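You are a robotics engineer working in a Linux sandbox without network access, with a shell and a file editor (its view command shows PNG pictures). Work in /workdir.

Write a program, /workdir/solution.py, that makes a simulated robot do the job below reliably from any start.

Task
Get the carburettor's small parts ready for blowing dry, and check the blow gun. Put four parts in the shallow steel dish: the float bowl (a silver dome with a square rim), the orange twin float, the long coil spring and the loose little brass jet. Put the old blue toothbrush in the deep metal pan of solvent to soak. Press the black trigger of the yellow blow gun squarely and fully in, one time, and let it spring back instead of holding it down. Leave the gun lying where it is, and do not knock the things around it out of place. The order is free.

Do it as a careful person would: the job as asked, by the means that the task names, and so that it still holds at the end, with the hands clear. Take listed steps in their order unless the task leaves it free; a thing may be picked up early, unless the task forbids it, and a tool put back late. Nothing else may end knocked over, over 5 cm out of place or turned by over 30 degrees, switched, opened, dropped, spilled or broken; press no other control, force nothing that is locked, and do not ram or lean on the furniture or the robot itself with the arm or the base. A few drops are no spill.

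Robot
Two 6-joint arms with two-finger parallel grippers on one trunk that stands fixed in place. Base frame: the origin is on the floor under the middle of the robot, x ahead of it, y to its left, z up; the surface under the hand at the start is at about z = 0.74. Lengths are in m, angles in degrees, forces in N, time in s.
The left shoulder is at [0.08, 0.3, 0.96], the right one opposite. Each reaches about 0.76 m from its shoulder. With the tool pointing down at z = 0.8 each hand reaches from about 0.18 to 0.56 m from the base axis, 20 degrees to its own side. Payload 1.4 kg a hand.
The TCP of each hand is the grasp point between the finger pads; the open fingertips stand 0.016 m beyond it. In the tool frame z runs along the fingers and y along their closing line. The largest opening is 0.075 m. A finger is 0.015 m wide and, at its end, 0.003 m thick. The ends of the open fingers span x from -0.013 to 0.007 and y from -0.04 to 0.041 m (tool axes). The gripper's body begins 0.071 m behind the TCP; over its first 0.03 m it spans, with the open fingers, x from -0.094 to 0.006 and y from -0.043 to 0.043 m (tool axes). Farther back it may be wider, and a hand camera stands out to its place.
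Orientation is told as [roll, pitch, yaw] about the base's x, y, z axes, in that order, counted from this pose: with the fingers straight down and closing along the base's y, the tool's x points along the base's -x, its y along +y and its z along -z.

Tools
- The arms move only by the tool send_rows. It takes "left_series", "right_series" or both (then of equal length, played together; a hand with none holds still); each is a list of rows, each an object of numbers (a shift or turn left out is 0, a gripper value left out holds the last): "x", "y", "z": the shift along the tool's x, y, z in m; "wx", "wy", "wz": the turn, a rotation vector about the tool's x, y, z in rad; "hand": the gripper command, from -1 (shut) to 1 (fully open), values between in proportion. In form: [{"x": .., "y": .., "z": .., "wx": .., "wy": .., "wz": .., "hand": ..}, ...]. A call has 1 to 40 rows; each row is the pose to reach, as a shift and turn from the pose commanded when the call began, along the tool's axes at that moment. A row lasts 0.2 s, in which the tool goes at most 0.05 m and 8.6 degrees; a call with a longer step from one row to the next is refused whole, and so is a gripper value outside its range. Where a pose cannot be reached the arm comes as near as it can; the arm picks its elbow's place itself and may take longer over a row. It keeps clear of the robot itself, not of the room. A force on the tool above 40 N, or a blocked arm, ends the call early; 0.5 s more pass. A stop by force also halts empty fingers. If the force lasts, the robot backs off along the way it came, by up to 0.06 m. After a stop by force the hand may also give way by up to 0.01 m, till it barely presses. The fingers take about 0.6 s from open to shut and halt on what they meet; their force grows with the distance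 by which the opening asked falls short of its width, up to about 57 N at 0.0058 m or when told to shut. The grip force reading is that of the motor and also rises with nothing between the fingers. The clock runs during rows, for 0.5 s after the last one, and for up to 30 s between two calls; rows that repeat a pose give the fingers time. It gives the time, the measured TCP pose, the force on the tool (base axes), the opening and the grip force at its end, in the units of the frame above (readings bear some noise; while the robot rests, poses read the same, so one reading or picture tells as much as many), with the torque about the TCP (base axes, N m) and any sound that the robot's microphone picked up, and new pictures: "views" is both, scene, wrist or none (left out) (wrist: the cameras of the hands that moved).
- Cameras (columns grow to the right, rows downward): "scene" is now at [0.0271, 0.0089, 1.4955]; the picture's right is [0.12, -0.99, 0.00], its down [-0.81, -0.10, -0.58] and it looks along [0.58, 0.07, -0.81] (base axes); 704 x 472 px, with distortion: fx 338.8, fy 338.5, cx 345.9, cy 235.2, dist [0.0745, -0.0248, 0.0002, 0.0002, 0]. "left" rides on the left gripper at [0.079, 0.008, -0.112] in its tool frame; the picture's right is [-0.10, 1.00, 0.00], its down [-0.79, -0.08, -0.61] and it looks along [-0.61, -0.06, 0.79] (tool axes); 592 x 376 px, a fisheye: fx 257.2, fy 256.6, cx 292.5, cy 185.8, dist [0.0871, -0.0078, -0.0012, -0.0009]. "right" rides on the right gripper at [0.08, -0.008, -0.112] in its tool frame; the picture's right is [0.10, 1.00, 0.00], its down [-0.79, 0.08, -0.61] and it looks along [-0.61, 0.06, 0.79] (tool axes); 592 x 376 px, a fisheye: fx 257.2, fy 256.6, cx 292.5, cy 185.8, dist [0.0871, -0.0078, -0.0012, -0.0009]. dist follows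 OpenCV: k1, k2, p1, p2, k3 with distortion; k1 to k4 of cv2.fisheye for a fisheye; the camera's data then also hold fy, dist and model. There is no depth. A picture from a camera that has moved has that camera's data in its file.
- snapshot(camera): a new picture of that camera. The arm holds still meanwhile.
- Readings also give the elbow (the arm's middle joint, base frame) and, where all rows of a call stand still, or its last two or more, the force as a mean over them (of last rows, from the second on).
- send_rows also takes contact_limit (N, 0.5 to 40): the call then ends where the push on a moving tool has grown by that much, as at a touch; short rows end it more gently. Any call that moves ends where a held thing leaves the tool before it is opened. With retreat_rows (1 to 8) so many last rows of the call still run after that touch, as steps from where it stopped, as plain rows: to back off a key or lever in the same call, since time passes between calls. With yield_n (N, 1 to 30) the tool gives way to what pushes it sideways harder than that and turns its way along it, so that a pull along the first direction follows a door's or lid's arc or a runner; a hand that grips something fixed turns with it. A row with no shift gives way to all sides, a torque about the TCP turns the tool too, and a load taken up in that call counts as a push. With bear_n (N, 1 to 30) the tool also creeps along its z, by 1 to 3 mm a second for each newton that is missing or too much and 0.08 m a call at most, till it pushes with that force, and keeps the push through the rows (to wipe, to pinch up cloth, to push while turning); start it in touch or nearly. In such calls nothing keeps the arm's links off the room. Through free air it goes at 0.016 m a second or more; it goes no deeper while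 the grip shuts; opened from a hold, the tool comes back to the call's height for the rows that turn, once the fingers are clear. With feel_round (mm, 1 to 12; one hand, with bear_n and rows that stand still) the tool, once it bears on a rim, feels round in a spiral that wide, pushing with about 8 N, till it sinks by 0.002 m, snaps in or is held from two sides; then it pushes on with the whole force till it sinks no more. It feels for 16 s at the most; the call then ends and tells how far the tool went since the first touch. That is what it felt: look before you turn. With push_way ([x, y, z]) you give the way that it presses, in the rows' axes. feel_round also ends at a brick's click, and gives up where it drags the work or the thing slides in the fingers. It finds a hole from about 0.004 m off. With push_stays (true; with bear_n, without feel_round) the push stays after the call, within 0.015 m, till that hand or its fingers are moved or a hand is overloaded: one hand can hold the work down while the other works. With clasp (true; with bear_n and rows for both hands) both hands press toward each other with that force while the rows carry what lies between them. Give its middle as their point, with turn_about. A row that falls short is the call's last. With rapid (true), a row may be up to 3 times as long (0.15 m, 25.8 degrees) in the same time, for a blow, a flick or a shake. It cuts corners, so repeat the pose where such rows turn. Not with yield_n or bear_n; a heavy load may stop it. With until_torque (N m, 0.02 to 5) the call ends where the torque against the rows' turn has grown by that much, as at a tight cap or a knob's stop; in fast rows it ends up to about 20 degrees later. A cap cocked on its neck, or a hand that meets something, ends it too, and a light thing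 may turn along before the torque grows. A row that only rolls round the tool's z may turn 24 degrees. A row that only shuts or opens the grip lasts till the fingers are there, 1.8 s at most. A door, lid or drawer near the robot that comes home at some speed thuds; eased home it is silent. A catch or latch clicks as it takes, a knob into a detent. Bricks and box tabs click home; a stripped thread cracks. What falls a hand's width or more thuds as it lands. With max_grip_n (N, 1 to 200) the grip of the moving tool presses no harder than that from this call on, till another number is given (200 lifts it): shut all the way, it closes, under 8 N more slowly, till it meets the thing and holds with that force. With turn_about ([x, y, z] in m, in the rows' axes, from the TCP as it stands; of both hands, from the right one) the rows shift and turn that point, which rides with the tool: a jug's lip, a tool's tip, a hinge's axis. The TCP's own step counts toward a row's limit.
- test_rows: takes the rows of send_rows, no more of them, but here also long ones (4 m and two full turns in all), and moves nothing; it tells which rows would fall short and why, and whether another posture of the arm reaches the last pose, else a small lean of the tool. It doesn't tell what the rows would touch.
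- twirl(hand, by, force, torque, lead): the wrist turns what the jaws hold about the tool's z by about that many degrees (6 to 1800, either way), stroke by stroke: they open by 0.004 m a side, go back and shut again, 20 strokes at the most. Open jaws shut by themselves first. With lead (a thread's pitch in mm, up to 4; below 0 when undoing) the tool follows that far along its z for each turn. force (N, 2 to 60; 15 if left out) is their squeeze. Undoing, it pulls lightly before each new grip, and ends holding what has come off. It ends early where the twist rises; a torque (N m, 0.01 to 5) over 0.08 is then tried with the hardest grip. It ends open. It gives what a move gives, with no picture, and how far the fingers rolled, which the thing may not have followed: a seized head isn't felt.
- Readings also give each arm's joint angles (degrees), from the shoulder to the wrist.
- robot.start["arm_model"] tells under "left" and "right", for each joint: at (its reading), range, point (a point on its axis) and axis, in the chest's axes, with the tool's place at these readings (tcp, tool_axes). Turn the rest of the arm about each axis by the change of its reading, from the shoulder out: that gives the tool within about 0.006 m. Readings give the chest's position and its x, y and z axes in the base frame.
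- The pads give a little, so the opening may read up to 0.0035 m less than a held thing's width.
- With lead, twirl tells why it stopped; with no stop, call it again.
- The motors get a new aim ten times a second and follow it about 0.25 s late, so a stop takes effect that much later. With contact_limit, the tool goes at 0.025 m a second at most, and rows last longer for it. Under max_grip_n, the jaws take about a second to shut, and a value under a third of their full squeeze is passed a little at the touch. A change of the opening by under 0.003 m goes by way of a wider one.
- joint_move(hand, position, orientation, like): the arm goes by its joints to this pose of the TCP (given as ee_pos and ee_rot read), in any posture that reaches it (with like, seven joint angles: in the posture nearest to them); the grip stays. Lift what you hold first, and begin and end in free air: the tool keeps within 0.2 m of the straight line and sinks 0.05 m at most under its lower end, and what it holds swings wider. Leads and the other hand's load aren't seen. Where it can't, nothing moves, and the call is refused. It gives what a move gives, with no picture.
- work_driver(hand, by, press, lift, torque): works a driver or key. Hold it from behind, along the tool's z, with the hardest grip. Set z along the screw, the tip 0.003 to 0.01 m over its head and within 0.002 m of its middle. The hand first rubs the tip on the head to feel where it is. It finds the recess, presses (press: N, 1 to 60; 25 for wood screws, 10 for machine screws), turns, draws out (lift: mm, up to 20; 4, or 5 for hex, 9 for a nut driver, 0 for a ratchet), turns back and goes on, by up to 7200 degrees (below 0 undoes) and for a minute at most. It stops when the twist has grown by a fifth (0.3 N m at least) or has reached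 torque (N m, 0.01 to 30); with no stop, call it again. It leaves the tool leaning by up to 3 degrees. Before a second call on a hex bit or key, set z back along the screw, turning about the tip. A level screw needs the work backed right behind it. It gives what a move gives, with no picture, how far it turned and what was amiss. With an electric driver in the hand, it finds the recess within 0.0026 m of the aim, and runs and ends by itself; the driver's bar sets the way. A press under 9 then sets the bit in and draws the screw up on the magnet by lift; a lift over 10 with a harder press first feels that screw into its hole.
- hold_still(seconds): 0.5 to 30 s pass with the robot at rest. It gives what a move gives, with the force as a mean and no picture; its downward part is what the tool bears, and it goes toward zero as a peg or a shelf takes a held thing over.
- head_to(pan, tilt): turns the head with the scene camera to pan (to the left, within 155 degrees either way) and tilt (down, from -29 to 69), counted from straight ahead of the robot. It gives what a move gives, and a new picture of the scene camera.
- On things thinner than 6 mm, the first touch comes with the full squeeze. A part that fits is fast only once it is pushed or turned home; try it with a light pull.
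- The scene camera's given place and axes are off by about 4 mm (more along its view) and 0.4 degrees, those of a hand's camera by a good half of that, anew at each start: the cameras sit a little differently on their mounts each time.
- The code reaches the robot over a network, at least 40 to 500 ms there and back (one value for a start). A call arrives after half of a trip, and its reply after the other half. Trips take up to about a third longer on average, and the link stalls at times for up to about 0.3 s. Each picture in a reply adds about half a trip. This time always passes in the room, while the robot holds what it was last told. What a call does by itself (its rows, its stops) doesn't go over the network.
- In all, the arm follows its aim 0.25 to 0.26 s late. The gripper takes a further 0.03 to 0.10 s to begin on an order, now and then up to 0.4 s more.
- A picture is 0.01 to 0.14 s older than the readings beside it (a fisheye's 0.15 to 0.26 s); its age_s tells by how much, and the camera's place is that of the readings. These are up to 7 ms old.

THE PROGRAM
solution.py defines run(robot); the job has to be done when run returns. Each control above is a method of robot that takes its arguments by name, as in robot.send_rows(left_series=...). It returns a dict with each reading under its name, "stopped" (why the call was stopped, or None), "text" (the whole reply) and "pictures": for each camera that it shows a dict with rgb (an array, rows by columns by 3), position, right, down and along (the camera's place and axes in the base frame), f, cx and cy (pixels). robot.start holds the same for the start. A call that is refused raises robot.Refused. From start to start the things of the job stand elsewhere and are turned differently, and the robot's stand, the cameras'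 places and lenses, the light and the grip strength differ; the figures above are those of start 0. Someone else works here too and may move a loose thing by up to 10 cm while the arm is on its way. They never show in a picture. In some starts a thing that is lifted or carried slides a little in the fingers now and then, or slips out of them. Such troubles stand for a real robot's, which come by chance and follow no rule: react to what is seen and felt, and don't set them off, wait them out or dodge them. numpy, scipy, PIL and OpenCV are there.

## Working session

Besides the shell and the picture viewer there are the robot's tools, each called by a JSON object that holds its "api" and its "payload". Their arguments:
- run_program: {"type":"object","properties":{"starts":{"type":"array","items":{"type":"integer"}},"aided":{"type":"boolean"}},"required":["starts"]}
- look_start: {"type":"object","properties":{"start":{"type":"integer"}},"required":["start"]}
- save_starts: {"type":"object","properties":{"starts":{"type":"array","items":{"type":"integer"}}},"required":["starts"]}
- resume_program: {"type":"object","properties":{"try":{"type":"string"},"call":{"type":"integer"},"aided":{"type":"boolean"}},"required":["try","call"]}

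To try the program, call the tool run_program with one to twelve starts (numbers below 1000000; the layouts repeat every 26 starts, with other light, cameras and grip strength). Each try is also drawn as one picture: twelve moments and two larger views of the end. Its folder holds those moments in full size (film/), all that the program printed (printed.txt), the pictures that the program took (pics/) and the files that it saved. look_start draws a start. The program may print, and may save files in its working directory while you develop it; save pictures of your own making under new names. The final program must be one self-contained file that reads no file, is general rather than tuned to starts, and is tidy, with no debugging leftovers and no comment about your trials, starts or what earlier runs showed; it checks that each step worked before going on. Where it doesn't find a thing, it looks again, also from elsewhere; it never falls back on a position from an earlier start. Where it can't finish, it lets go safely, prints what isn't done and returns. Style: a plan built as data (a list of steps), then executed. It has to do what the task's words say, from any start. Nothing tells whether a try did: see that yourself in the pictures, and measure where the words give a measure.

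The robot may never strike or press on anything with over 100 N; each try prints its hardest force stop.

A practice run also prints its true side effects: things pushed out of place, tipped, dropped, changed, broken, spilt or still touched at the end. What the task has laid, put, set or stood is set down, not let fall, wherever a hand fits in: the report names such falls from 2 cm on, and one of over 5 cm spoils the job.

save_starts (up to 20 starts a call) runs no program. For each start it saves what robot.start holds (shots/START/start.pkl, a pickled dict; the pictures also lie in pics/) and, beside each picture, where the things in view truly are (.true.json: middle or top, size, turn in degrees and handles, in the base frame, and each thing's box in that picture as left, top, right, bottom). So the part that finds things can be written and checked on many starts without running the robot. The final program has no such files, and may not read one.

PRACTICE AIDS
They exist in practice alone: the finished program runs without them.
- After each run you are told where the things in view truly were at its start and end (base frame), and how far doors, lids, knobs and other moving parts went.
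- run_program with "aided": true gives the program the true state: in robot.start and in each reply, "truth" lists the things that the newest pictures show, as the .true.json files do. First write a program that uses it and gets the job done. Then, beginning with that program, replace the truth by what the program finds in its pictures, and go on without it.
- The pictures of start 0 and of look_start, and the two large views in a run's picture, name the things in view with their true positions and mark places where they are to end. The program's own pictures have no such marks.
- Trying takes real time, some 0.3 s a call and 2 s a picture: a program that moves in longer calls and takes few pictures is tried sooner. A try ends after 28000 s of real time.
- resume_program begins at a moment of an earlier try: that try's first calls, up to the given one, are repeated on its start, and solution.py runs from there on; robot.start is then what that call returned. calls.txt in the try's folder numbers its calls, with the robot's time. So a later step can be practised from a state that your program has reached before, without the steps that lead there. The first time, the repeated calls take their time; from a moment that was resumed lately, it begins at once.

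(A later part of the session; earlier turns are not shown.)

```bash
cd /workdir; cat src/c_*.py src/d_*.py
```

```text
from b_view import *

# ---------------------------------------------------------------- the arm's geometry

UPPER, FORE, KINK, WRIST = 0.264, 0.2522, np.radians(13.76), 0.074
HAND = np.array([0.044, 0.0, 0.1663])
LOWEST = np.radians([-100, -60, 30, -86, 8, -115])
HIGHEST = np.radians([100, 110, 170, 86, 172, 115])


def shoulder(side):
    return np.array([0.06, 0.3 * SIGN[side], 0.96])


def forward(side, joints):
    """The tool's poses at these joint angles."""
    s = SIGN[side]
    a, b, c, d, e, f = np.moveaxis(joints, -1, 0)
    links = ((UPPER, b), (FORE, b + c - KINK), (WRIST, b + c + d))
    r = 0.02 + sum(length * np.sin(angle) for length, angle in links)
    z = sum(length * np.cos(angle) for length, angle in links)
    axes = (about(2, -s * a) @ about(1, b + c + d - np.pi) @ about(0, s * (e - np.pi / 2))
            @ about(2, s * f) @ DOWN)
    return pose(shoulder(side) + np.stack([r * np.cos(a), -s * r * np.sin(a), z], -1) + axes @ HAND, axes)


def inverse(side, poses):
    """The joint angles of these poses; out of reach, the elbow comes out straight."""
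    s, axes = SIGN[side], poses[..., :3, :3]
    x, y, z = np.moveaxis(poses[..., :3, 3] - axes @ HAND - shoulder(side), -1, 0)
    heading = np.arctan2(y, x)
    m = about(2, -heading) @ axes @ DOWN
    pitch = np.arctan2(m[..., 0, 2], m[..., 2, 2])
    r, z = np.hypot(x, y) - 0.02 + WRIST * np.sin(pitch), z + WRIST * np.cos(pitch)
    bend = np.arccos(np.clip((r * r + z * z - UPPER ** 2 - FORE ** 2) / (2 * UPPER * FORE), -1, 1))
    b = np.arctan2(r, z) - np.arctan2(FORE * np.sin(bend), UPPER + FORE * np.cos(bend))
    return np.stack([-s * heading, b, bend + KINK, pitch + np.pi - b - bend - KINK,
                     np.pi / 2 - s * np.arcsin(np.clip(m[..., 1, 2], -1, 1)),
                     s * np.arctan2(m[..., 1, 0], m[..., 1, 1])], -1)


def strain(joints):
    """A cost that grows near the joints' limits and is infinite beyond them."""
    room = np.degrees(np.minimum(joints - LOWEST, HIGHEST - joints))
    near = np.maximum(1 - room / [10, 10, 25, 10, 15, 10], 0)
    return np.where(room.min(-1) < 0, np.inf, 3 * (near ** 2).sum(-1))


@cache
def hand_balls(opening):
    """The fingers, the gripper's body and the camera as balls (x, y, z, radius) in tool axes."""
    balls = []
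    for z in np.linspace(0.016, -0.061, 12):
        heel = -0.006 - 0.95 * (0.016 - z)
        thick = np.interp(-z, [-0.016, 0, 0.03, 0.06], [0.003, 0.007, 0.018, 0.035])
        for side, (x, y) in product((-1, 1), ((0.006, 0), (0.006, thick), (heel, 0), (heel, thick),
                                              (heel / 2, thick))):
            balls.append((x, side * (opening / 2 + y), z, 0))
    half = max(0.056, opening / 2 + 0.038) - 0.016
    balls += [(x, y, -0.076, 0.019) for x in np.linspace(-0.079, -0.009, 4) for y in np.linspace(-half, half, 6)]
    balls += [(-0.044, 0, z, r) for z, r in ((-0.115, 0.036), (-0.15, 0.04), (-0.19, 0.05))]
    balls += [(x, 0, -0.12, 0.012) for x in (0.01, 0.03, 0.05)] + [(0.086, 0, -0.121, 0.022)]
    return np.array(balls)


def clearance(poses, balls, things, bench=True):
    """For each pose, the least gap between the balls and the things, the stand and the bench.

    With bench false, the points that have no radius may touch the bench.
    """
    points = carry(poses, balls[:, :3])
    ahead, above = points[..., 0] - STAND_FRONT, points[..., 2] - STAND_TOP
    gap = np.hypot(np.maximum(ahead, 0), np.maximum(above, 0)) - 0.004
    gap = np.minimum(gap, np.where((balls[:, 3] > 0) | bench, points[..., 2] - BENCH, np.inf))
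    for thing in things:
        gap = np.minimum(gap, thing.distance(points))
    return (gap - balls[:, 3]).min(-1)


def crowding(gap, wanted, least):
    """A cost that grows as a gap shrinks under the wanted one and is infinite under the least."""
    return np.where(gap < least, np.inf, 4 * np.maximum((wanted - gap) / (wanted - least), 0) ** 2)


def cheapest(costs, further, batch=120, batches=40):
    """The index and cost of the best choice; further(indices) adds the costs that take long."""
    best, order = (None, np.inf), np.argsort(costs)
    for k in range(0, min(len(order), batch * batches), batch):
        some = order[k:k + batch]
        some = some[costs[some] < best[1]]
        if not len(some):
            break
        total = costs[some] + further(some)
        if total.min() < best[1]:
            best = (some[total.argmin()], total.min())
    return best


# ---------------------------------------------------------------- choosing grips and places

@dataclass
class Grip:
    """A way to hold a thing: the tool's pose in the thing's axes, and the jaws' widths.

    The hand may come askew by an angle; the jaws then turn the thing straight as they shut.
    """
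    name: str
    tool: np.ndarray
    askew: float
    width: float
    opening: float
    cost: float

    @property
    def taking(self):
        middle = carry(self.tool, PAD)[0]
        return pose(middle, about(2, self.askew)) @ shifted(self.tool, -middle)

    @property
    def balls(self):
        """The held thing as balls in tool axes."""
        return np.pad(carry(np.linalg.inv(self.tool), thing_points(self.name)), ((0, 0), (0, 1)))

    def thing_at(self, tool, foot=0.0):
        """The thing as it would lie if let go with the tool in this pose."""
        place = tool @ np.linalg.inv(self.tool)
        return Thing(self.name, place[:2, 3], np.arctan2(place[1, 0], place[0, 0]), foot)


# Ways to hold: place along the thing, turn in degrees, most askew, width, opening, fingertips' height, cost.
HOLDS = {
    "bowl": [(0, a, 12, 0.052, WIDEST, 0.008, 0) for a in (0, 90)]
            + [(0, a, 0, 0.064, WIDEST, 0.008, 6) for a in (45, 135)],
    "float": [(0, 0, 24, 0.041, 0.062, 0.003, 0), (0, 0, 0, 0.041, 0.053, 0.004, 2),
              (0.004, 90, 12, 0.03, 0.058, 0.002, 3)],
    "spring": [(x, 0, 36, 0.0146, opening, 0.0, abs(x) * 60 + (0.036 - opening) * 100)
               for x in (0, -0.012, 0.012, -0.024, 0.024) for opening in (0.036, 0.027)],
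    "jet": [(-0.0075, 0, 48, 0.007, 0.026, -0.002, 0), (-0.0075, 0, 36, 0.007, 0.017, -0.002, 1.5),
            (0, 90, 0, 0.028, 0.042, -0.002, 8)],
    "brush": [(x, 0, 48, 0.014 if x < 0 else 0.007, 0.036, -0.001, cost)
              for x, cost in ((-0.072, 0.5), (-0.06, 0.1), (-0.048, 0), (-0.03, 0), (-0.012, 0.1),
                              (0.015, 1.5), (0.05, 3))],
    "gun": [(-0.005, 0, 0, 0.053, WIDEST, 0.004, 0), (-0.005, 0, 0, 0.053, 0.066, 0.007, 2)],
}
LEANS = np.radians([-30, -20, -10, 0, 10, 20, 30, 35, 40, 44, 48])
PAD = np.array([[-0.003, 0, 0.01]])
SQUEEZE_LINE = -0.0148
RELEASE = 0.008
HOVER = 0.055
WAY_UP = np.outer([0, 0.022, 0.045], UP)


def grips(name):
    """All the grips that are considered for a thing."""
    found = []
    for (x, angle, most, width, opening, height, cost), half_turn, lean in product(HOLDS[name], (0, 180), LEANS):
        axes = facing(np.radians(angle + half_turn), lean)
        place = np.array([x, SQUEEZE_LINE if name == "gun" else 0, 0]) - axes @ PAD[0]
        place[2] = height + 0.016 * np.cos(lean) + 0.006 * abs(np.sin(lean))
        found += [Grip(name, pose(place, axes), askew, width, min(opening + 0.03 * np.tan(abs(askew)), WIDEST),
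                       cost + 2 * (lean - 0.25) ** 2 + 3 * abs(askew) + 7 * askew ** 2)
                  for askew in np.radians(np.arange(-most, most + 1, 12))]
    return found


def hand_costs(arm, tools, opening, others):
    """The cost of bringing the hand straight down to each of these poses."""
    ways = shifted(tools[:, None], np.outer([0, 0.025, HOVER], UP))
    costs = strain(arm.joints_for(ways)).max(-1)
    able = np.isfinite(costs)
    if able.any():
        gap = clearance(ways[able], hand_balls(opening), others, bench=False).min(-1)
        costs[able] += 1.5 * crowding(gap, 0.018, -0.003) + 3 * crowding(gap, 0.003, -0.003)
    return costs


def taking_cost(arm, grip, thing, others, litter):
    """The cost of taking a thing with this grip; the fingertips are not to sweep over litter."""
    tool = thing.pose @ grip.taking
    swept = carry(tool, np.column_stack(combinations([-0.006, 0.006], np.linspace(-0.53, 0.53, 9) * grip.opening, 0.016)))
    to_litter = np.linalg.norm(swept[:, None] - litter, axis=2).min(initial=1)
    return grip.cost + hand_costs(arm, tool[None], grip.opening, others)[0] + 3 * crowding(to_litter, 0.013, -0.001)


def best_grip(arms, thing, others, litter, way_for):
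    """The cost, arm and grip that serve best both to take a thing and for the way_for(arm, grip) after."""
    litter = litter[thing.distance(litter) < 0.05]
    choices = [(taking_cost(arm, grip, thing, others, litter), arm, grip)
               for arm, grip in product(arms, grips(thing.name))]
    best, onward = (np.inf, None, None), {}
    for cost, arm, grip in sorted(choices, key=itemgetter(0)):
        if cost >= best[0] or (len(onward) > 24 and cost + min(onward.values()) > best[0] and best[0] < 9):
            break
        hold = (arm, grip.tool.tobytes())
        if hold not in onward:
            onward[hold] = way_for(arm, grip)[0]
        best = min(best, (cost + onward[hold], arm, grip), key=itemgetter(0))
    return best


def dish_places(name, dish, others):
    """Poses of a part on the dish's floor, with costs; it is to leave room for the next one."""

    def room(points):
        to_wall = TUBS["dish"][0] - np.linalg.norm(points[..., :2] - dish.xy, axis=-1)
        return np.min([to_wall, *(thing.distance(points) for thing in others if thing.foot)], axis=0)

    spots = grid(dish.xy - 0.055, dish.xy + 0.055, 0.005, DISH_FLOOR).reshape(-1, 3)
    places = pose(spots[room(spots) > 0.004, None], about(2, np.radians(np.arange(0, 360, 15)))).reshape(-1, 4, 4)
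    outline = thing_points(name)
    gap = room(carry(places, outline[outline[:, 2] == 0])).min(-1)
    places, gap = places[gap > 0], gap[gap > 0]
    to_part = Thing(name, np.zeros(2), foot=-BENCH).distance(carry(np.linalg.inv(places), spots[::3]))
    left = np.minimum(room(spots[::3]), to_part).max(-1)
    return places, crowding(gap, 0.006, 0) + 200 * (left.max(initial=0) - left)


def way_into_dish(places, cost, others, arm, grip):
    """The best of these places for a held part: cost, and tool poses from there up and out."""
    outline = thing_points(grip.name)
    tools, costs = [], []
    for tip, drop in product(np.radians([0] if grip.name == "bowl" else [0, -15, 15, -30, 30]), (0, 0.008, 0.016)):
        tipped = grip.tool @ pose([0, 0, 0], about(1, tip))
        heights = carry(tipped @ np.linalg.inv(grip.tool), outline)[:, 2]
        lowest = min(heights.min(), carry(tipped, np.array([[0.006, 0, 0.016], [-0.006, 0, 0.016]]))[:, 2].min() + 0.001)
        tools.append(places @ shifted(tipped, (drop - lowest) * UP))
        costs.append(cost + 400 * (drop + heights.mean() - lowest - outline[:, 2].mean()))
    ways = shifted(np.concatenate(tools)[:, None], WAY_UP)
    balls = hand_balls(grip.width + RELEASE)
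    best, cost = cheapest(
        np.concatenate(costs) + strain(arm.joints_for(ways[:, ::2])).max(-1),
        lambda k: crowding(clearance(ways[k, 0], balls, others, bench=False), 0.009, 0.001))
    return cost, None if best is None else ways[best]


def brush_rests(pan):
    """Poses of the brush with its head on the pan's floor and its handle at the rim, with costs."""
    slope, heading, roll = combinations(np.radians([31, 35, 40, 46, 53]), np.radians(np.arange(0, 360, 10)),
                                        np.radians(np.arange(-120, 121, 12)))
    _, rim, height = TUBS["pan"]
    out = np.minimum(height / np.tan(slope) + 0.008 / np.sin(slope) - rim + 0.004, 0.073)
    head = np.column_stack([out * np.cos(heading), out * np.sin(heading), 0 * out]) + [*pan.xy, BENCH + 0.006]
    axes = about(2, heading) @ about(1, slope) @ about(0, roll)
    return pose(head - axes @ [0.095, 0, 0.006], axes), (np.degrees(slope) - 31) / 6 + 0.25 * roll ** 2


def way_into_pan(pan, others, arm, grip):
    """The best rest in the pan for the held brush: cost, and tool poses from there up and out."""
    rests, cost = brush_rests(pan)
    back = shoulder(arm.side) * [1, 1, 0] - [*pan.xy, 0]
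    rise = np.outer([0, 0.03, 0.06, 0.09, 0.115], UP) + np.outer([0, 0, 0.003, 0.008, 0.015], back / np.linalg.norm(back))
    ways = shifted((rests @ grip.tool)[:, None], rise)
    cost = cost + strain(arm.joints_for(ways[:, ::4])).max(-1)
    # The fingertips are to stay out of the solvent.
    cost += 100 * np.maximum(BENCH + 0.062 - carry(ways[:, 0], np.array([[0, 0, 0.016]]))[:, 0, 2], 0)
    balls = hand_balls(grip.width + RELEASE)

    def tightness(k):
        return (crowding(clearance(ways[k, :2], balls, others).min(-1), 0.016, 0.004)
                + crowding(clearance(ways[k, 1:], grip.balls, [pan]).min(-1), 0.004, -0.001))

    best, cost = cheapest(cost, tightness, 40, 12)
    return cost, None if best is None else ways[best]


def lookout(arm, xy, heading, things):
    """The cost and the tool's pose of the best stand from which this hand's camera sees a spot."""
    yaw, lean, far = combinations(np.radians(np.arange(-90, 91, 15)), LEANS, [0.9, 1, 1.15, 1.4])
    axes = facing(yaw, lean)
    sight = arm.mount[:3, 3] + np.outer(0.25 * far, [-0.39, 0, 0.92])
    poses = pose([*xy, BENCH] - np.einsum("nij,nj->ni", axes, sight), axes)
    cost = strain(arm.joints_for(poses)) + (yaw - heading) ** 2 + 2 * (lean + 0.3) ** 2 + 4 * np.abs(far - 1)
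    best, cost = cheapest(cost, lambda k: crowding(clearance(poses[k], hand_balls(WIDEST), things), 0.06, 0.025))
    return cost, None if best is None else poses[best]


def regrip_places(arms, thing, others, way_for, is_bare):
    """Poses on bare bench near a thing, and what it would cost to take it from each and on its way."""
    steps = np.arange(-0.24, 0.25, 0.04)
    x, y, yaw = combinations(steps, steps, np.radians(np.arange(0, 360, 15)))
    places = pose(np.column_stack([x, y, 0 * x]) + thing.pose[:3, 3], about(2, yaw))
    points = carry(places, thing_points(thing.name))
    free = is_bare(points).all(-1) & (np.min([other.distance(points).min(-1) for other in others], axis=0) > 0.03)
    places, costs = places[free], np.full(free.sum(), np.inf)
    for arm in arms:
        options = [(grip.cost + way_for(arm, grip)[0], grip)
                   for grip in grips(thing.name) if not grip.askew and grip.cost < 1.2]
        for cost, grip in sorted(options, key=itemgetter(0))[:12]:
            if np.isfinite(cost):
                costs = np.minimum(costs, cost + hand_costs(arm, places @ grip.tool, grip.opening, others))
    return places, costs + 6 * np.hypot(x, y)[free]


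def way_onto_bench(places, onward, others, arm, grip):
    """The best of these places for a held thing: cost, and tool poses from there up."""
    best, cost = cheapest(onward, lambda k: hand_costs(arm, places[k] @ grip.tool, grip.width + RELEASE, others))
    return cost, None if best is None else shifted(places[best] @ grip.tool, WAY_UP)
from b_view import *
from c_plan import *

# ---------------------------------------------------------------- moving an arm

# How far friction keeps each joint behind its command while its angle rises or falls.
LAG_RISING = np.radians([0.3, 0.65, 0.25, 0.3, 0.3, 0.25])
LAG_FALLING = np.radians([0.25, 0.75, 0.55, 0.4, 0.3, 0.35])
# The share of each joint's remaining miss that the next move makes up for.
MADE_UP = np.array([0.45, 0.8, 0.8, 0.8, 0.6, 0.8])
RAISES = np.radians([0, 2, 4, 7, 11, 16, 24, 34])
GRIP_FORCE = 20


def jaws(width):
    """A row that only sets the jaws."""
    return {"hand": float(np.clip(2 * width / WIDEST - 1, -1, 1))}


class Arm:
    """One arm. Poses are in the bench map; the joints' offsets and a shift lead there from the readings."""

    def __init__(self, robot, side):
        self.robot, self.side, self.reply = robot, side, robot.start
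        self.command, self.lead, self.amiss = self.reading, np.zeros(6), np.zeros(6)
        self.offsets, self.shift, self.sightings = np.zeros(6), np.zeros(3), []
        self.open_views = [View(robot.start["pictures"][side])]
        self.mount = self.given_mount = np.linalg.inv(self.reading) @ self.open_views[0].pose
        self.grip = self.taken_at = None

    @property
    def reading(self):
        axes = Rotation.from_euler("xyz", self.reply[f"{self.side}_ee_rot"], degrees=True).as_matrix()
        return pose(self.reply[f"{self.side}_ee_pos"], axes @ DOWN)

    @property
    def width(self):
        return self.reply[f"{self.side}_gripper_width"]

    @property
    def joints(self):
        return inverse(self.side, self.reading)

    @property
    def tool(self):
        return self.poses_at(self.joints)

    @property
    def balls(self):
        return np.vstack([hand_balls(self.width), *([self.grip.balls] if self.grip else [])])

    def poses_at(self, joints):
        return shifted(forward(self.side, joints + self.offsets), self.shift)

    def joints_for(self, poses):
        return inverse(self.side, shifted(poses, -self.shift)) - self.offsets

    def send(self, rows, **options):
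        self.reply = self.robot.send_rows(**{f"{self.side}_series": rows}, **options)
        stopped = self.reply["stopped"]
        if stopped or ("x" in rows[-1] and "out of reach" in self.reply["text"]):
            self.command, self.lead, self.amiss = self.reading, np.zeros(6), np.zeros(6)
        if stopped and self.grip:
            # Empty fingers take a while to shut.
            self.reply = self.robot.hold_still(seconds=5)
        if self.grip and self.width < max(0.002, self.grip.width / 4):
            name, self.grip = self.grip.name, None
            raise Trouble(f"the {name} is not in the fingers")
        if stopped:
            raise Trouble(f"the {self.side} arm was stopped: {stopped}")

    def path(self, stations, pace):
        """Joint angles for each row, from here through the stations, with a pause at each."""
        rows = [self.joints]
        for station in stations:
            poses = forward(self.side, np.linspace(rows[-1], station, 11))
            shifts = np.linalg.norm(np.diff(poses[:, :3, 3], axis=0), axis=1)
            turns = np.linalg.norm(turn_of((np.linalg.inv(poses[:-1]) @ poses[1:])[:, :3, :3]), axis=1)
            count = int(10 * max(shifts.max() / 0.04, turns.max() / 0.12) / pace) + 2
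            rows += [*np.linspace(rows[-1], station, count)[1:], station]
        return np.array(rows)

    def follow(self, stations, pace, to_touch=False):
        """Move through joint angles; the command leads by the joints' lag and by what was last amiss."""
        path = self.path(stations, pace)
        commands = []
        for before, joints in zip(path, [*path[1:], path[-1]]):
            self.lead = np.clip(self.lead + np.clip(8 * (joints - before), -0.012, 0.012), -LAG_FALLING, LAG_RISING)
            commands.append(forward(self.side, joints + self.lead + self.amiss))
        for k in range(0, len(commands), 40):
            steps = np.linalg.inv(self.command) @ commands[k:k + 40]
            self.command = commands[k:k + 40][-1]
            self.send([dict(zip(("x", "y", "z", "wx", "wy", "wz"), row.tolist()))
                       for row in np.hstack([steps[:, :3, 3], turn_of(steps[:, :3, :3])])])
        if not to_touch:
            short = inverse(self.side, self.command) - self.joints - self.lead - self.amiss
            self.amiss += MADE_UP * np.clip(short, -0.015, 0.015)

    def move(self, *poses, to_touch=False):
        """Go slowly through poses near by."""
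        self.follow(self.joints_for(np.array(poses)), 0.3, to_touch)

    def rise(self, height):
        self.move(shifted(self.tool, height * UP))

    def height_over(self, goal):
        return (self.tool - goal)[2, 3]

    def descend(self, goal):
        """Line up over the goal and come straight down to it; the fingertips may touch there."""
        above = shifted(goal, 0.018 * UP)
        for _ in range(3):
            self.move(above)
            if np.linalg.norm((self.tool - above)[:2, 3]) < 0.002:
                break
        self.move(shifted(goal, 0.006 * UP))
        self.move(goal, to_touch=True)
        if self.height_over(goal) > 0.01:
            self.move(above)
            raise Trouble("the fingers have come down on something")
        if self.height_over(goal) > 0.003:
            self.move(shifted(goal, -0.003 * UP), to_touch=True)

    def travel(self, goal, things):
        """Swing to the goal, with the shoulder raised as far as the things on the way ask."""
        first, last = self.joints, self.joints_for(goal)
        margin, pace = (0.016, 0.55) if self.grip else (0.03, 0.9)
        best = (-np.inf, None)
        for raises in sorted(product(RAISES, RAISES), key=sum):
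            stations = [*([first, last] - np.outer(raises, np.eye(6)[1])), last]
            poses = self.poses_at(self.path(stations, 0.3))
            gap, places = clearance(poses, self.balls, things), poses[:, :3, 3]
            at_ends = gap[[0, -1]] + 0.2 * np.linalg.norm(places[:, None] - places[[0, -1]], axis=2) - 0.003
            spare = (gap - np.minimum(at_ends.min(1), margin)).min()
            best = max(best, (spare, stations), key=itemgetter(0))
            if spare > 0:
                break
        self.follow(best[1], pace)

    def open(self, width):
        """Let go, or make ready to grip."""
        self.grip = None
        if abs(self.width - width) > 0.001:
            self.send([jaws(width)] * 2, max_grip_n=200)

    def close(self, grip):
        self.grip, self.taken_at = grip, self.tool
        self.send([jaws(0)] * 3, max_grip_n=GRIP_FORCE)
        self.grip = replace(grip, width=self.width)

    def look(self, bench):
        """Take a picture with the hand's camera, and learn from it where the hand is."""
        view = View(self.robot.snapshot(camera=self.side)["pictures"][self.side])
        if self.width > WIDEST - 0.0006 and len(self.open_views) < 4:
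            self.open_views.append(view)
            self.mount = fit_mount(self.open_views, self.given_mount)
        balls = hand_balls(self.width)
        fingers = [balls[(balls[:, 3] == 0) & (balls[:, 1] * side >= 0)] for side in (-1, 1)]
        body = np.column_stack(combinations([0.006, -0.03], [-0.045, 0.045], [-0.06, -0.11]))
        for part in (*fingers, body, *([self.grip.balls] if self.grip else [])):
            blot(view.mask, view.pixels(part[:, :3], self.mount), 5)
        view.pose = self.tool @ self.mount
        if bench.match(view, self.tool[:3, 3]):
            self.sightings.append((self.joints, view.pose))
            self.fit_errors()
        return view

    def fit_errors(self):
        """Fit the offsets and the shift to all the poses in which the camera was, the last foremost."""
        joints, cameras = map(np.array, zip(*self.sightings))
        to_tools = self.mount @ np.linalg.inv(cameras)
        weights = np.append(np.full(len(joints) - 1, len(joints) ** -0.5), 3)[:, None]

        def misses(errors):
            self.offsets, self.shift = 0.03 * errors[:6], 0.005 * errors[6:]
            miss = to_tools @ self.poses_at(joints)
            return np.append(weights * np.hstack([miss[:, :3, 3] / 0.001, turn_of(miss[:, :3, :3]) / 0.005]), errors)

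        misses(least_squares(misses, np.zeros(9)).x)
```

```bash
cd /workdir; cat src/e_*.py
```

```text
from c_plan import *

# ---------------------------------------------------------------- finding things

@dataclass
class Looks:
    """How a thing is told from the bench."""
    colour: object  # from brightness, yellowness and redness beyond the bench's: 1 on the thing, 0 off it
    outline: float  # the outline's share of the score
    level: float  # the height at which the thing is looked for
    symmetry: int  # degrees after which it looks the same again
    least: float  # the lowest score that counts
    least_in_dish: float = None
    thin: float = None  # if given, patches of the colour that are wider do not count
    coloured: int = None  # so many of the first blocks have the colour, else all


LOOKS = {
    "pan": Looks(lambda b, y, r: -10 * r, 0.9, 0.101, 0, 0.4),
    "dish": Looks(lambda b, y, r: -4 * (y + r), 0.75, 0.041, 0, 0.32),
    "bottle": Looks(lambda b, y, r: -2.5 * (y + r + 0.6), 0.1, 0.193, 0, 0.35),
    "gun": Looks(lambda b, y, r: 3.3 * (y - 0.2), 0.3, 0.012, 360, 0.45, coloured=2),
    "brush": Looks(lambda b, y, r: -10 * (y - 0.5 * r + 0.06), 0.5, 0.005, 360, 0.44, coloured=1),
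    "bowl": Looks(lambda b, y, r: 0.25 * b - 2 * y - 5 * r, 0.6, 0.003, 90, 0.32, 0.24),
    "float": Looks(lambda b, y, r: 3 * (y + 0.3 * b + 0.5 * r - 0.2), 0.3, 0.009, 360, 0.42, 0.3),
    "jet": Looks(lambda b, y, r: 6 * np.minimum(y - 0.5 * r + 0.1 * b, 0.4), 0.3, 0.003, 360, 0.42, 0.34, thin=0.011),
    "spring": Looks(lambda b, y, r: -3 * (y + r - 0.2 * b), 0.22, 0.008, 180, 0.29, 0.25),
}
WORK_LOW, WORK_HIGH = np.array([0.17, -0.5]), np.array([0.96, 0.46])
NEAR = 0.14
# Scores as shares of the least: enough for a thing where it is expected, for a hint, and for a find from afar.
EXPECTED, HINT, SURE = 0.55, 0.7, 1.3


def ring(radius, height):
    return about(2, np.linspace(0, 2 * np.pi, 60)) @ [radius, 0, height]


def bodies(name):
    """A thing's convex pieces as points in its own axes."""
    if name in TUBS:
        floor, rim, height = TUBS[name]
        return [np.vstack([ring(floor, 0), ring(rim, height)])]
    pieces = []
    for block in BLOCKS[name]:
        bevel = min(block.top - block.bottom, 2 * block.width, 2 * block.length) / 4
        pieces.append(np.vstack([block_points(block, (block.bottom + bevel, block.top - bevel)),
                                 block_points(block, (block.bottom, block.top), bevel)]))
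    return pieces


def shapes(name):
    """The pieces by which a thing is known: a vessel by its rim, the bottle by its cap."""
    if name in TUBS:
        return [ring(0.018 if name == "bottle" else TUBS[name][1], LOOKS[name].level)]
    return bodies(name)


def without(view, things):
    """A mask of the pixels that show none of these things."""
    mask = np.ones_like(view.mask)
    for thing in things:
        for piece in bodies(thing.name):
            blot(mask, view.pixels(carry(thing.pose, piece)), 2)
    return mask


def dish_floor(view, dish):
    """A mask of the pixels that show the dish's floor."""
    floor, rim, height = TUBS["dish"]
    masks = np.ones((2, *view.mask.shape), np.float32)
    for mask, edge in zip(masks, (ring(floor - 0.003, DISH_FLOOR + 0.005), ring(rim - 0.005, height))):
        blot(mask, view.pixels(carry(dish.pose, edge)), 0)
    return 1 - masks.max(0)


def tones_of(view, burnt_out=240):
    """Brightness, yellowness and redness; burnt-out pixels take the hue of their surroundings."""
    red, green, blue = np.moveaxis(np.log(blur(view.rgb, 0.6) + 8), 2, 0)
    hues, burnt = np.dstack([green - blue, red - green]), view.rgb[..., :2].mean(2) > burnt_out
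    hues[burnt] = masked_blur(hues, ~burnt, 3)[burnt]
    return np.dstack([(red + green + blue) / 3, hues])


def directions(dx, dy):
    """The lie of an edge as two channels that do not tell its bright side from its dark one."""
    return np.dstack([dx * dx - dy * dy, 2 * dx * dy]) / (dx * dx + dy * dy + 1e-12)[..., None]


class Search:
    """The search for one kind of thing on the bench or in the dish, in a view drawn as from above."""

    def __init__(self, view, name, others, dish=None):
        self.view, self.name, self.looks = view, name, LOOKS[name]
        self.foot = DISH_FLOOR if dish else 0.0
        self.level, self.pieces = self.foot + self.looks.level, shapes(name)
        self.yaws = np.radians(np.arange(0, max(self.looks.symmetry, 1), 10 if name in ("brush", "spring") else 15))
        tones = tones_of(view, np.inf) if dish else tones_of(view)
        shade = tones[..., 0] + (name in ("gun", "float", "jet")) * tones[..., 1]
        self.slopes = np.dstack(np.gradient(shade - blur(shade, 1.5) if name == "spring" else shade)[::-1])
        bench = grid(WORK_LOW, WORK_HIGH, 0.01)
        usual = sample(np.dstack([tones, np.linalg.norm(self.slopes, axis=2)]), view.pixels(bench))[view.shows(bench)]
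        usual = np.median(usual, axis=0) if len(usual) else np.ones(4, np.float32)
        self.tones, self.faint = tones - usual[:3], (1.2 if dish else 2.5) * usual[3]
        self.free = without(view, [other for other in others if other is not dish])
        if dish:
            self.free *= dish_floor(view, dish)

    def hulls(self, xy, yaw):
        """The thing's pieces as they would show at this place, counted from it."""
        lying = Thing(self.name, xy, yaw, self.foot).pose
        return [self.view.onto(carry(lying, piece), self.level) - xy for piece in self.pieces]

    def stencils(self, hulls, step, half):
        """The thing's coloured part, a band round that, its outline and the outline's lie."""
        whole, coloured = np.zeros((2, 2 * half + 1, 2 * half + 1), np.uint8)
        for canvas, some in ((whole, hulls), (coloured, hulls[:self.looks.coloured])):
            for hull in some:
                cv2.fillConvexPoly(canvas, cv2.convexHull(np.int32(16 * (hull[:, ::-1] / step + half))), 1, shift=4)
        band = (cv2.distanceTransform(1 - coloured, cv2.DIST_L2, 3) < 0.0065 / step) & (coloured == 0)
        breadth = 0.002 if self.name == "pan" else 0.0007
        dx, dy = np.gradient(blur(np.float32(whole), max(breadth / step, 0.7)))
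        line = np.hypot(dx, dy)
        return np.float32(coloured), np.float32(band), line, directions(dx, dy) * line[..., None]

    def scores(self, low, high, step, yaws):
        """Places between low and high, and how well the thing fits each with each of these turns."""
        middle = self.view.eye[:2] if (high - low).max() > 3 * NEAR else (low + high) / 2
        hulls = [self.hulls(middle, yaw) for yaw in yaws]
        half = int(min(max(np.abs(np.vstack(some)).max() for some in hulls) + 0.008, 0.12) / step)
        points = grid(low - half * step, high + half * step, step, self.level)
        pixels, seen = self.view.pixels(points), np.float32(self.view.shows(points))
        slopes, free = sample(self.slopes, pixels), seen * sample(self.free, pixels)
        steepness = free * (slopes ** 2).sum(2)
        sharpness = steepness / (steepness + self.faint ** 2)
        lies = np.float32(directions(*((np.gradient(pixels, axis=k) * slopes).sum(2) for k in (0, 1))))
        edges = lies * sharpness[..., None]
        colour = free * self.colour_sign(pixels, sharpness, step)
        signs = [colour] * len(yaws)
        if self.name == "spring":
            signs = (0.2 * (not self.foot) * colour + coils for coils in self.coil_signs(steepness, lies, step, yaws))
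        least_counted = 0.35 if self.name in TUBS else 0.6

        def mean(image, stencil, weight):
            # What is out of sight counts against a fit only a little, unless it is most of the thing.
            total = weight.sum() + 1e-6
            counted = 0.2 + 0.8 * cv2.matchTemplate(seen, weight, cv2.TM_CCORR) / total
            return cv2.matchTemplate(image, stencil, cv2.TM_CCORR) / (total * np.maximum(counted, least_counted))

        scores = []
        for some, sign in zip(hulls, signs):
            inside, band, line, lie = self.stencils(some, step, half)
            scores.append((1 - self.looks.outline) * (mean(sign, inside, inside) - mean(sign, band, band))
                          + self.looks.outline * mean(edges, lie, line))
        least = self.looks.least_in_dish if self.foot else self.looks.least
        return points[half:-half, half:-half, :2], np.array(scores) / least

    def colour_sign(self, pixels, sharpness, step):
        sign = self.looks.colour(*np.moveaxis(sample(self.tones, pixels), 2, 0))
        if self.looks.thin:
            disc = cv2.getStructuringElement(cv2.MORPH_ELLIPSE, (round(self.looks.thin / step) | 1,) * 2)
            sign = cv2.morphologyEx(sign, cv2.MORPH_TOPHAT, disc)
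        if self.name == "bowl":
            # The casting is full of ribs and bosses, unlike a sheen or the dish's floor.
            sign = np.minimum(sign, 1) * np.minimum(2 * blur(sharpness, 0.003 / step), 1) ** 2
        return np.clip(sign, 0, 1)

    def coil_signs(self, steepness, lies, step, yaws):
        """A spring shows by its coils: edges that cross its length."""
        steepness, lies = (blur(image, 0.0012 / step) for image in (steepness, lies * steepness[..., None]))
        for yaw in yaws:
            coils = (steepness + lies @ np.float32([np.cos(2 * yaw), np.sin(2 * yaw)])) / 2
            yield coils / (0.75 * coils + 0.25 * steepness + self.faint ** 2)

    def refined(self, xy, yaws):
        """The best fit of the thing within two centimetres of this place."""
        for reach, step, spread in ((0.018, 0.0015, 0.2), (0.005, 0.001, 0.05), (0.003, 0.0006, 0)):
            places, scores = self.scores(xy - reach, xy + reach, step, yaws if self.looks.symmetry else [0])
            likely = scores - (np.linalg.norm(places - xy, axis=2) / 0.04) ** 2
            k, i, j = np.unravel_index(likely.argmax(), scores.shape)
            xy, yaw = places[i, j], yaws[k] * bool(self.looks.symmetry)
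            yaws = yaw + np.linspace(-spread, spread, 7)
        return Thing(self.name, xy, yaw, self.foot, scores[k, i, j])

    def candidates(self, low, high):
        """The best few fits between low and high, the best first."""
        places, scores = self.scores(low, high, 0.002, self.yaws)
        scores = scores.max(0)
        peaks = (scores == cv2.dilate(scores, np.ones((21, 21)))) & (scores > 0.2)
        found = [self.refined(xy, self.yaws) for xy in places[peaks][np.argsort(-scores[peaks])[:4]]]
        return sorted(found, key=attrgetter("score"), reverse=True)


def find(view, old, others, dish=None):
    """The thing as the view shows it near its old place, or else None; it is also sought in a given dish."""
    search = Search(view, old.name, [other for other in others if not old.holds(other)])
    found = search.candidates(old.xy - NEAR, old.xy + NEAR)
    if dish:
        within = Search(view, old.name, others, dish)
        found += within.candidates(dish.xy - TUBS["dish"][0], dish.xy + TUBS["dish"][0])
        search = within if old.foot else search
    best = max((thing for thing in found if thing.score > 1), key=attrgetter("score"), default=None)
    if old.score or search.foot:
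        same = search.refined(old.xy, old.yaw + np.linspace(-0.3, 0.3, 5))
        if same.score > max(EXPECTED, 0.8 * best.score if best else 0):
            # A glimpse of a rim is enough to confirm a vessel's place, but not to correct it.
            return old if old.name in TUBS and same.score < 1 else same
    return best or (old if old.score and old.foot else None)


def litter_spots(view, things):
    """Points of the bench that stand out as bright or coloured and belong to none of these things."""
    points = grid(WORK_LOW, WORK_HIGH, 0.002)
    pixels = view.pixels(points)
    seen = view.shows(points) & (sample(cv2.erode(without(view, things), None), pixels) > 0.99)
    logs = sample(np.log(view.rgb + 8), pixels)
    marks = masked_blur(logs, seen, 1) - masked_blur(logs, seen, 8)
    return points[seen & (np.maximum(marks.max(2), np.ptp(marks, axis=2)) > 0.3)]


def brush_soaks(view, pan):
    """Whether the brush's blue handle shows inside the pan's rim."""
    _, rim, height = TUBS["pan"]
    points = grid(pan.xy - rim, pan.xy + rim, 0.002, height)
    inside = np.linalg.norm(points[..., :2] - pan.xy, axis=2) < rim - 0.005
    yellowness = sample(tones_of(view), view.pixels(points))[inside, 1]
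    return (yellowness < np.percentile(yellowness, 20) - 0.11).sum() > 12
```

```bash
cd /workdir; cat src/f_*.py; cat dev/hook.py dev/drop.py
```

```text
from d_arm import *
from e_find import *

# ---------------------------------------------------------------- the job

PARKED = np.radians([-36, -6, 105, 78, 90, 0])
SEARCH_SPOTS = [np.array([x, side * y]) for y, x, side in product((0.13, 0.33), (0.25, 0.38, 0.52, 0.68), (-1, 1))]


class Job:
    """What the robot knows of the bench, and the skills of which the plan is made."""

    def __init__(self, robot):
        self.robot = robot
        self.arms = [Arm(robot, side) for side in SIGN]
        self.bench = self.litter = None
        self.things = {}
        self.oddly_gripped, self.set_down_gently = set(), set()

    def others(self, but=None):
        return [thing for thing in self.things.values() if thing.name != but]

    def park(self, but=None):
        for arm in self.arms:
            if arm is not but and np.abs(arm.joints - PARKED).max() > 0.1:
                arm.travel(arm.poses_at(PARKED), self.others())

    # Looking

    def overview(self):
        """A picture from the head, with the hands and forearms masked."""
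        view = View(self.robot.snapshot(camera="scene")["pictures"]["scene"])
        for arm in self.arms:
            forearm = np.linspace(carry(arm.tool, -HAND[None])[0], arm.reply[f"{arm.side}_elbow"], 8)
            for point, radius in zip([*carry(arm.tool, arm.balls[:, :3]), *forearm], [*arm.balls[:, 3], *[0.04] * 8]):
                margin = view.focal[0] * max(radius, 0.006) / np.linalg.norm(point - view.eye)
                blot(view.mask, view.pixels(point[None]), int(margin))
        return view

    def hints(self, view, name):
        """Where a head picture suggests that a thing lies; the spring's coils are too fine for it."""
        found = Search(view, name, self.others(name)).candidates(WORK_LOW, WORK_HIGH) if name != "spring" else []
        return [thing for thing in found if thing.score > HINT]

    def survey(self):
        """Map the bench with the head camera, and find the things; the hands seek the small ones."""
        self.park()
        self.robot.head_to(pan=0, tilt=60)
        view = self.overview()
        self.bench = BenchMap(view)
        unsure = {}
        for name in LOOKS:
            hints = self.hints(view, name)
            if hints and hints[0].score > SURE:
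                self.things[name] = hints[0]
            elif name != "bottle":
                unsure[name] = hints
        for name, hints in unsure.items():
            self.scour(name, hints)
        self.litter = litter_spots(view, self.others())

    def seek(self, guess, heading=0.0, dish=None):
        """Hold a hand's camera over a thing's guessed place, and tell whether it is found near there."""
        stands = [(*lookout(arm, guess.xy, heading, self.others()), arm) for arm in self.arms]
        _, goal, arm = min(stands, key=itemgetter(0))
        if goal is None:
            return False
        self.park(but=arm)
        arm.travel(goal, self.others())
        arm.open(WIDEST)
        found = find(arm.look(self.bench), guess, self.others(guess.name), dish)
        if found:
            self.note(found)
        return bool(found)

    def scour(self, name, hints):
        """Seek a thing at the hints, and then all over the bench."""
        return any(self.seek(Thing(name, xy)) for xy in [*(hint.xy for hint in hints), *SEARCH_SPOTS])

    def locate(self, name):
        """Give a thing as it lies; if that is not known, look near its last place first."""
        old, dish, pan = map(self.things.get, (name, "dish", "pan"))
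        if old and old.score:
            return old
        if old and name == "brush" and pan.holds(old, NEAR):
            self.park()
            if brush_soaks(self.overview(), pan):
                self.things[name] = Thing(name, pan.xy, score=SURE)
                return self.things[name]
        if old and name in BLOCKS:
            dish = dish if LOOKS[name].least_in_dish and dish.holds(old, 0.05) else None
            if any(self.seek(old, heading, dish) for heading in (0, 1.2, -1.2)):
                return self.things[name]
        self.park()
        hints = self.hints(self.overview(), name)
        if hints and name in TUBS and hints[0].score > 1:
            self.note(hints[0])
        elif not self.scour(name, hints):
            raise Trouble(f"the {name} is not to be seen")
        return self.things[name]

    def note(self, new):
        """Remember where a thing lies now; what it holds has moved with it."""
        old = self.things.get(new.name, new)
        for inside in filter(old.holds, self.others(new.name)):
            inside.xy = inside.xy + new.xy - old.xy
        self.things[new.name] = new

    def recheck(self, view, name):
        """Find a thing again in a new picture, and tell whether it lies about as was thought."""
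        old = self.things[name]
        new = find(view, old, self.others(name), self.things["dish"] if old.foot else None)
        self.note(new or replace(old, score=0))
        if not new:
            raise Trouble(f"the {name} is not where it was")
        return np.linalg.norm(new.xy - old.xy) < 0.012 and abs(new.yaw - old.yaw) < 0.2

    # Handling

    def best_grip(self, name, destination):
        return best_grip(self.arms, self.things[name], self.others(name), self.litter, destination(name))

    def approach(self, name, destination):
        """Bring open fingers down round a thing, with a look at each stage."""
        for _ in range(5):
            _, arm, grip = self.best_grip(name, destination)
            if not grip:
                self.things[name].score = 0
                raise Trouble(f"no hand can take the {name} as it lies")
            self.park(but=arm)
            arm.travel(shifted(self.things[name].pose @ grip.taking, HOVER * UP), self.others())
            arm.open(WIDEST)
            if not self.recheck(arm.look(self.bench), name):
                continue
            arm.open(grip.opening)
            arm.move(shifted(self.things[name].pose @ grip.taking, 0.025 * UP))
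            if self.recheck(arm.look(self.bench), name):
                self.things[name].score = 0
                arm.descend(self.things[name].pose @ grip.taking)
                return arm, grip
            arm.rise(0.03)
        raise Trouble(f"the {name} does not stay in one place")

    def transfer(self, name, destination, vessel=None):
        """Pick a thing up and set it down at the foot of the way that destination(name)(arm, grip) gives."""
        arm, grip = self.approach(name, destination)
        del self.things[name]
        self.set_down_gently.discard(name)
        try:
            arm.close(grip)
            if not grip.width / 2 < arm.width < grip.width + 0.006 and name not in self.oddly_gripped:
                self.oddly_gripped.add(name)
                arm.open(grip.opening)
                raise Trouble(f"the {name} sits oddly in the fingers")
            arm.rise(0.04)
            self.set_down(arm, self.bring_over(arm, destination, vessel), DISH_FLOOR * (vessel == "dish"))
        finally:
            self.things.setdefault(name, grip.thing_at(arm.tool))

    def bring_over(self, arm, destination, vessel):
        """Carry the load to the top of its way down, and give that way for the vessel as it stands then."""
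        for _ in range(4):
            way = destination(arm.grip.name)(arm, arm.grip)[1]
            if way is None:
                break
            arm.travel(way[-1], self.others())
            view = arm.look(self.bench)
            if not vessel:
                return way
            before = self.things[vessel].xy
            if self.recheck(view if vessel == "dish" else self.overview(), vessel):
                return shifted(way, [*(self.things[vessel].xy - before), 0])
        raise Trouble(f"there is no way to set the {arm.grip.name} down")

    def set_down(self, arm, way, foot=0.0):
        """From the top of a way, lower the load, let it go and come up again."""
        grip = arm.grip
        arm.move(*way[-2:0:-1])
        arm.move(shifted(way[0], 0.011 * UP))
        self.things[grip.name] = grip.thing_at(way[0], foot)
        self.set_down_gently.add(grip.name)
        if arm.height_over(way[0]) < 0.024:
            with suppress(Trouble):
                arm.move(way[0], to_touch=True)
        arm.open(arm.width + RELEASE)
        arm.move(*way[1:])

    def into_dish(self, name):
        others = self.others(name)
        return partial(way_into_dish, *dish_places(name, self.things["dish"], others), others)

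    def into_pan(self, name):
        return partial(way_into_pan, self.things["pan"], self.others(name))

    def lay_handier(self, name, destination, bearable):
        """If a thing lies awkwardly for its way, first lay it down where it is easier to take."""
        direct = self.best_grip(name, destination)[0]
        if direct > bearable:
            others = self.others(name)
            places = regrip_places(self.arms, self.things[name], others, destination(name), self.bench.is_bare)
            onto_bench = partial(way_onto_bench, *places, others)
            if self.best_grip(name, lambda _: onto_bench)[0] < direct - 1:
                self.transfer(name, lambda _: onto_bench)
                self.locate(name)

    def put(self, name, vessel):
        """Put a thing in a vessel, and see that it lies there. A part that fell into the dish is set down anew."""
        destination, bearable = {"dish": (self.into_dish, 18), "pan": (self.into_pan, 6)}[vessel]
        inside = self.locate(vessel).holds(self.locate(name))
        if not inside or (vessel == "dish" and name not in self.set_down_gently):
            self.lay_handier(name, destination, bearable)
            self.transfer(name, destination, vessel)
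        if not self.locate(vessel).holds(self.locate(name)):
            raise Trouble(f"the {name} is not in the {vessel}")

    def press_trigger(self, name):
        """Squeeze the trigger against the handle, so that the gun stays put, and let go in the same call."""
        self.locate(name)
        arm, _ = self.approach(name, lambda _: lambda arm, grip: (0, None))
        with suppress(Trouble):
            arm.send([jaws(0.06), jaws(0.036), jaws(0.036), jaws(WIDEST)], max_grip_n=30)
        if "click" not in arm.reply["text"]:
            raise Trouble("the trigger did not click")

    def free_hands(self):
        """Put back what a hand still holds, and lift the hands off the bench."""
        for arm in self.arms:
            if arm.grip:
                way = shifted(arm.taken_at, WAY_UP)
                arm.travel(way[-1], self.others(arm.grip.name))
                with suppress(Trouble):
                    self.set_down(arm, way)
            if arm.tool[2, 3] < BENCH + 0.05:
                arm.open(arm.width + 0.02)
                arm.rise(HOVER)


@dataclass
class Step:
    text: str
    skill: object
    things: tuple = ()


PLAN = [
    Step("look the bench over", Job.survey),
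    Step("press the blow gun's trigger once", Job.press_trigger, ("gun",)),
    Step("put the toothbrush in the solvent", Job.put, ("brush", "pan")),
    Step("put the float bowl in the dish", Job.put, ("bowl", "dish")),
    Step("put the twin float in the dish", Job.put, ("float", "dish")),
    Step("put the spring in the dish", Job.put, ("spring", "dish")),
    Step("put the jet in the dish", Job.put, ("jet", "dish")),
    Step("take the hands clear", Job.park),
]
AFTER_EACH_ATTEMPT = Step("free the hands", Job.free_hands)
ATTEMPTS = 6


def attempt(job, step):
    try:
        step.skill(job, *step.things)
    except (Trouble, job.robot.Refused, ValueError, cv2.error) as trouble:
        print(f"While trying to {step.text}: {trouble}.")
        return False
    return True


def carry_out(job, step):
    for _ in range(ATTEMPTS):
        done = attempt(job, step)
        any(attempt(job, AFTER_EACH_ATTEMPT) for _ in range(ATTEMPTS))
        if done:
            return True
    return False


def run(robot):
    job = Job(robot)
    undone = [step.text for step in PLAN if not carry_out(job, step)]
    print(f"Not done: {'; '.join(undone)}." if undone else "All done.")


# ================= development hook
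import pickle, time, traceback
from scipy.optimize import least_squares
_NAMES={'float bowl':'bowl','twin float':'float','slide spring':'spring','main jet':'jet','old toothbrush':'brush','steel parts dish':'dish','wash pan':'pan','blow gun':'gun','solvent bottle':'bottle'}
_LOG=[]; _VIEWS=[]; _TRUTH={}; _F=open('trace.txt','w')
def _say(*a): print(*a,file=_F,flush=True)
class _Proxy:
    def __init__(s,r): s.r=r; s.start=r.start; s.Refused=r.Refused; s.n=0
    def __getattr__(s,name):
        def f(**kw):
            r=getattr(s.r,name)(**kw); s.n+=1
            if r.get('truth'):
                for t in r['truth']:
                    o=_TRUTH.get(t['name'])
                    if o and t['name']!='fallen leaf' and np.linalg.norm(np.subtract(o['centre'],t['centre']))>0.006: _say('TRUE',t['name'],o['centre'],o.get('yaw'),'->',t['centre'],t.get('yaw'),t.get('tilt'))
                    _TRUTH[t['name']]=t
            _LOG.append((name,kw,{k:v for k,v in r.items() if k!='pictures'}))
            if name=='send_rows':
                h='left' if 'left_series' in kw else 'right'
                extra=[l for l in r['text'].split('\n') if not l.startswith(('right_','left_','chest','clock','head '))]
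                _say(f"  {s.n} t{r['clock']} {h[0]} n{len(kw[h+'_series'])} {r[h+'_ee_pos']} F{r[h+'_ft_force']} w{r[h+'_gripper_width']} {r[h+'_gripper_force']}",r['stopped'] or '',*extra)
            return r
        return f
def _wrap(cls,name,after=None,before=None):
    old=getattr(cls,name)
    def f(self,*a,**k):
        if before: before(self,*a,**k)
        r=old(self,*a,**k)
        if after: after(self,r,*a,**k)
        return r
    setattr(cls,name,f)
def _desc(g):
    x=-g.tool[:3,0]; y=g.tool[:3,1]
    return f"x{g.tool[0,3]*1000:.0f} a{np.degrees(np.arctan2(-y[0],y[1])):.0f}{np.degrees(g.askew):+.0f} l{np.degrees(np.arcsin(x[2])):.0f}"
def _vinit(v,r,pic):
    v.truth=dict(_TRUTH); v.call=len(_LOG); v.where=[f.name for f in traceback.extract_stack() if f.name not in ('f','_vinit')][-4:]; v.tag=_TAG[0]; _VIEWS.append(v)
_TAG=['']
_wrap(View,'__init__',_vinit)
def _looked(a,v,b):
    v.side=a.side; v.tool=a.tool; v.mount=a.mount; v.width=a.width; v.held=a.grip and (a.grip.name,a.grip.tool)
    _say(f"  look {len(_VIEWS)-1} {v.matched} {np.round((a.tool-a.before)[:3,3]*1000,1)} {np.round(np.degrees(turn_of(a.tool[:3,:3]@a.before[:3,:3].T)),1)}")
_wrap(Arm,'look',_looked,lambda a,b:setattr(a,'before',a.tool))
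_T=lambda t:t and f"{t.name} {np.round(t.xy,3)} {np.degrees(t.yaw):.0f} f{t.foot} s{t.score:.2f}"
_old_find=find
def find(view,old,others,dish=None):
    r=_old_find(view,old,others,dish); view.finds=getattr(view,'finds',[])+[(old.__dict__.copy(),[o.__dict__.copy() for o in others],bool(dish),r and r.__dict__.copy())]
    _say('FIND',_T(r) or 'NONE '+_T(old),r and np.round((r.xy-old.xy)*1000)); return r
_wrap(Job,'hints',lambda j,r,v,n:_say('HINTS',n,*map(_T,r)))
_old_attempt=attempt
_print=print
def print(*a,**k):
    _print(*a,**k)
    if 'file' not in k: _say('PRINT',*a)
_wrap(Arm,'follow',lambda a,r,st,*x,**k:_say(f"      err {np.round((a.tool-a.poses_at(st[-1]))[:3,3]*1000,1)}"))
_wrap(Job,'best_grip',lambda j,r,n,*a:_say('GRIP',n,round(r[0],1),r[1] and r[1].side,r[2] and _desc(r[2])))
_old_carry=carry_out
def carry_out(job,step):
    _TAG[0]=step.things[0] if step.things else step.text
    t0=time.process_time(); _say('STEP',step.text); r=_old_carry(job,step); _say('END',r,f'cpu {time.process_time()-t0:.0f}'); return r
def _thing(t):
    n=_NAMES[t['name']]; xy=np.array(t['centre'][:2]); yaw=np.radians(t['yaw'])
    if n=='float': yaw+=np.pi; xy=xy-0.0037*np.array([np.cos(yaw),np.sin(yaw)])
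    if n=='jet': yaw+=np.pi/2
    if n=='gun':
        yaw+=np.radians(91); xy=xy+about(2,yaw)[:2,:2]@[0.012,0.060]; yaw-=np.radians(16)
    return Thing(n,xy,yaw)
_old_run=run
def run(robot):
    try:
        p=_Proxy(robot); _old_run(p); View(p.snapshot(camera='scene')['pictures']['scene'])
    finally:
        pickle.dump(_LOG,open('log.pkl','wb'))
        pickle.dump([{**v.__dict__,'rgb':cv2.imencode('.png',v.rgb.astype(np.uint8))[1],'mask':cv2.imencode('.png',v.mask.astype(np.uint8))[1]} for v in _VIEWS],open('views.pkl','wb'))

# development only: let each thing go once on its way, to try the recovery
_dropped=set(); _rng=np.random.default_rng(); _travel=Arm.travel; _follow=Arm.follow
def _dropping(a,goal,things):
    if a.grip and a.grip.name not in _dropped:
        _dropped.add(a.grip.name)
        def part(a,stations,pace,to_touch=False):
            Arm.follow=_follow
            path=a.path(stations,pace); k=int(len(path)*(_rng.uniform(.1,.4) if a.grip.name=='brush' else _rng.uniform(.6,1)))
            _follow(a,[stations[0],path[k]],pace); _say('PRINT : DROP',a.grip.name,np.round(a.tool[:3,3],3))
            a.robot.send_rows(**{f'{a.side}_series':[jaws(a.width+.012)]*2}); a.send([jaws(0)]*8)
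        Arm.follow=part
    _travel(a,goal,things)
Arm.travel=_dropping
```

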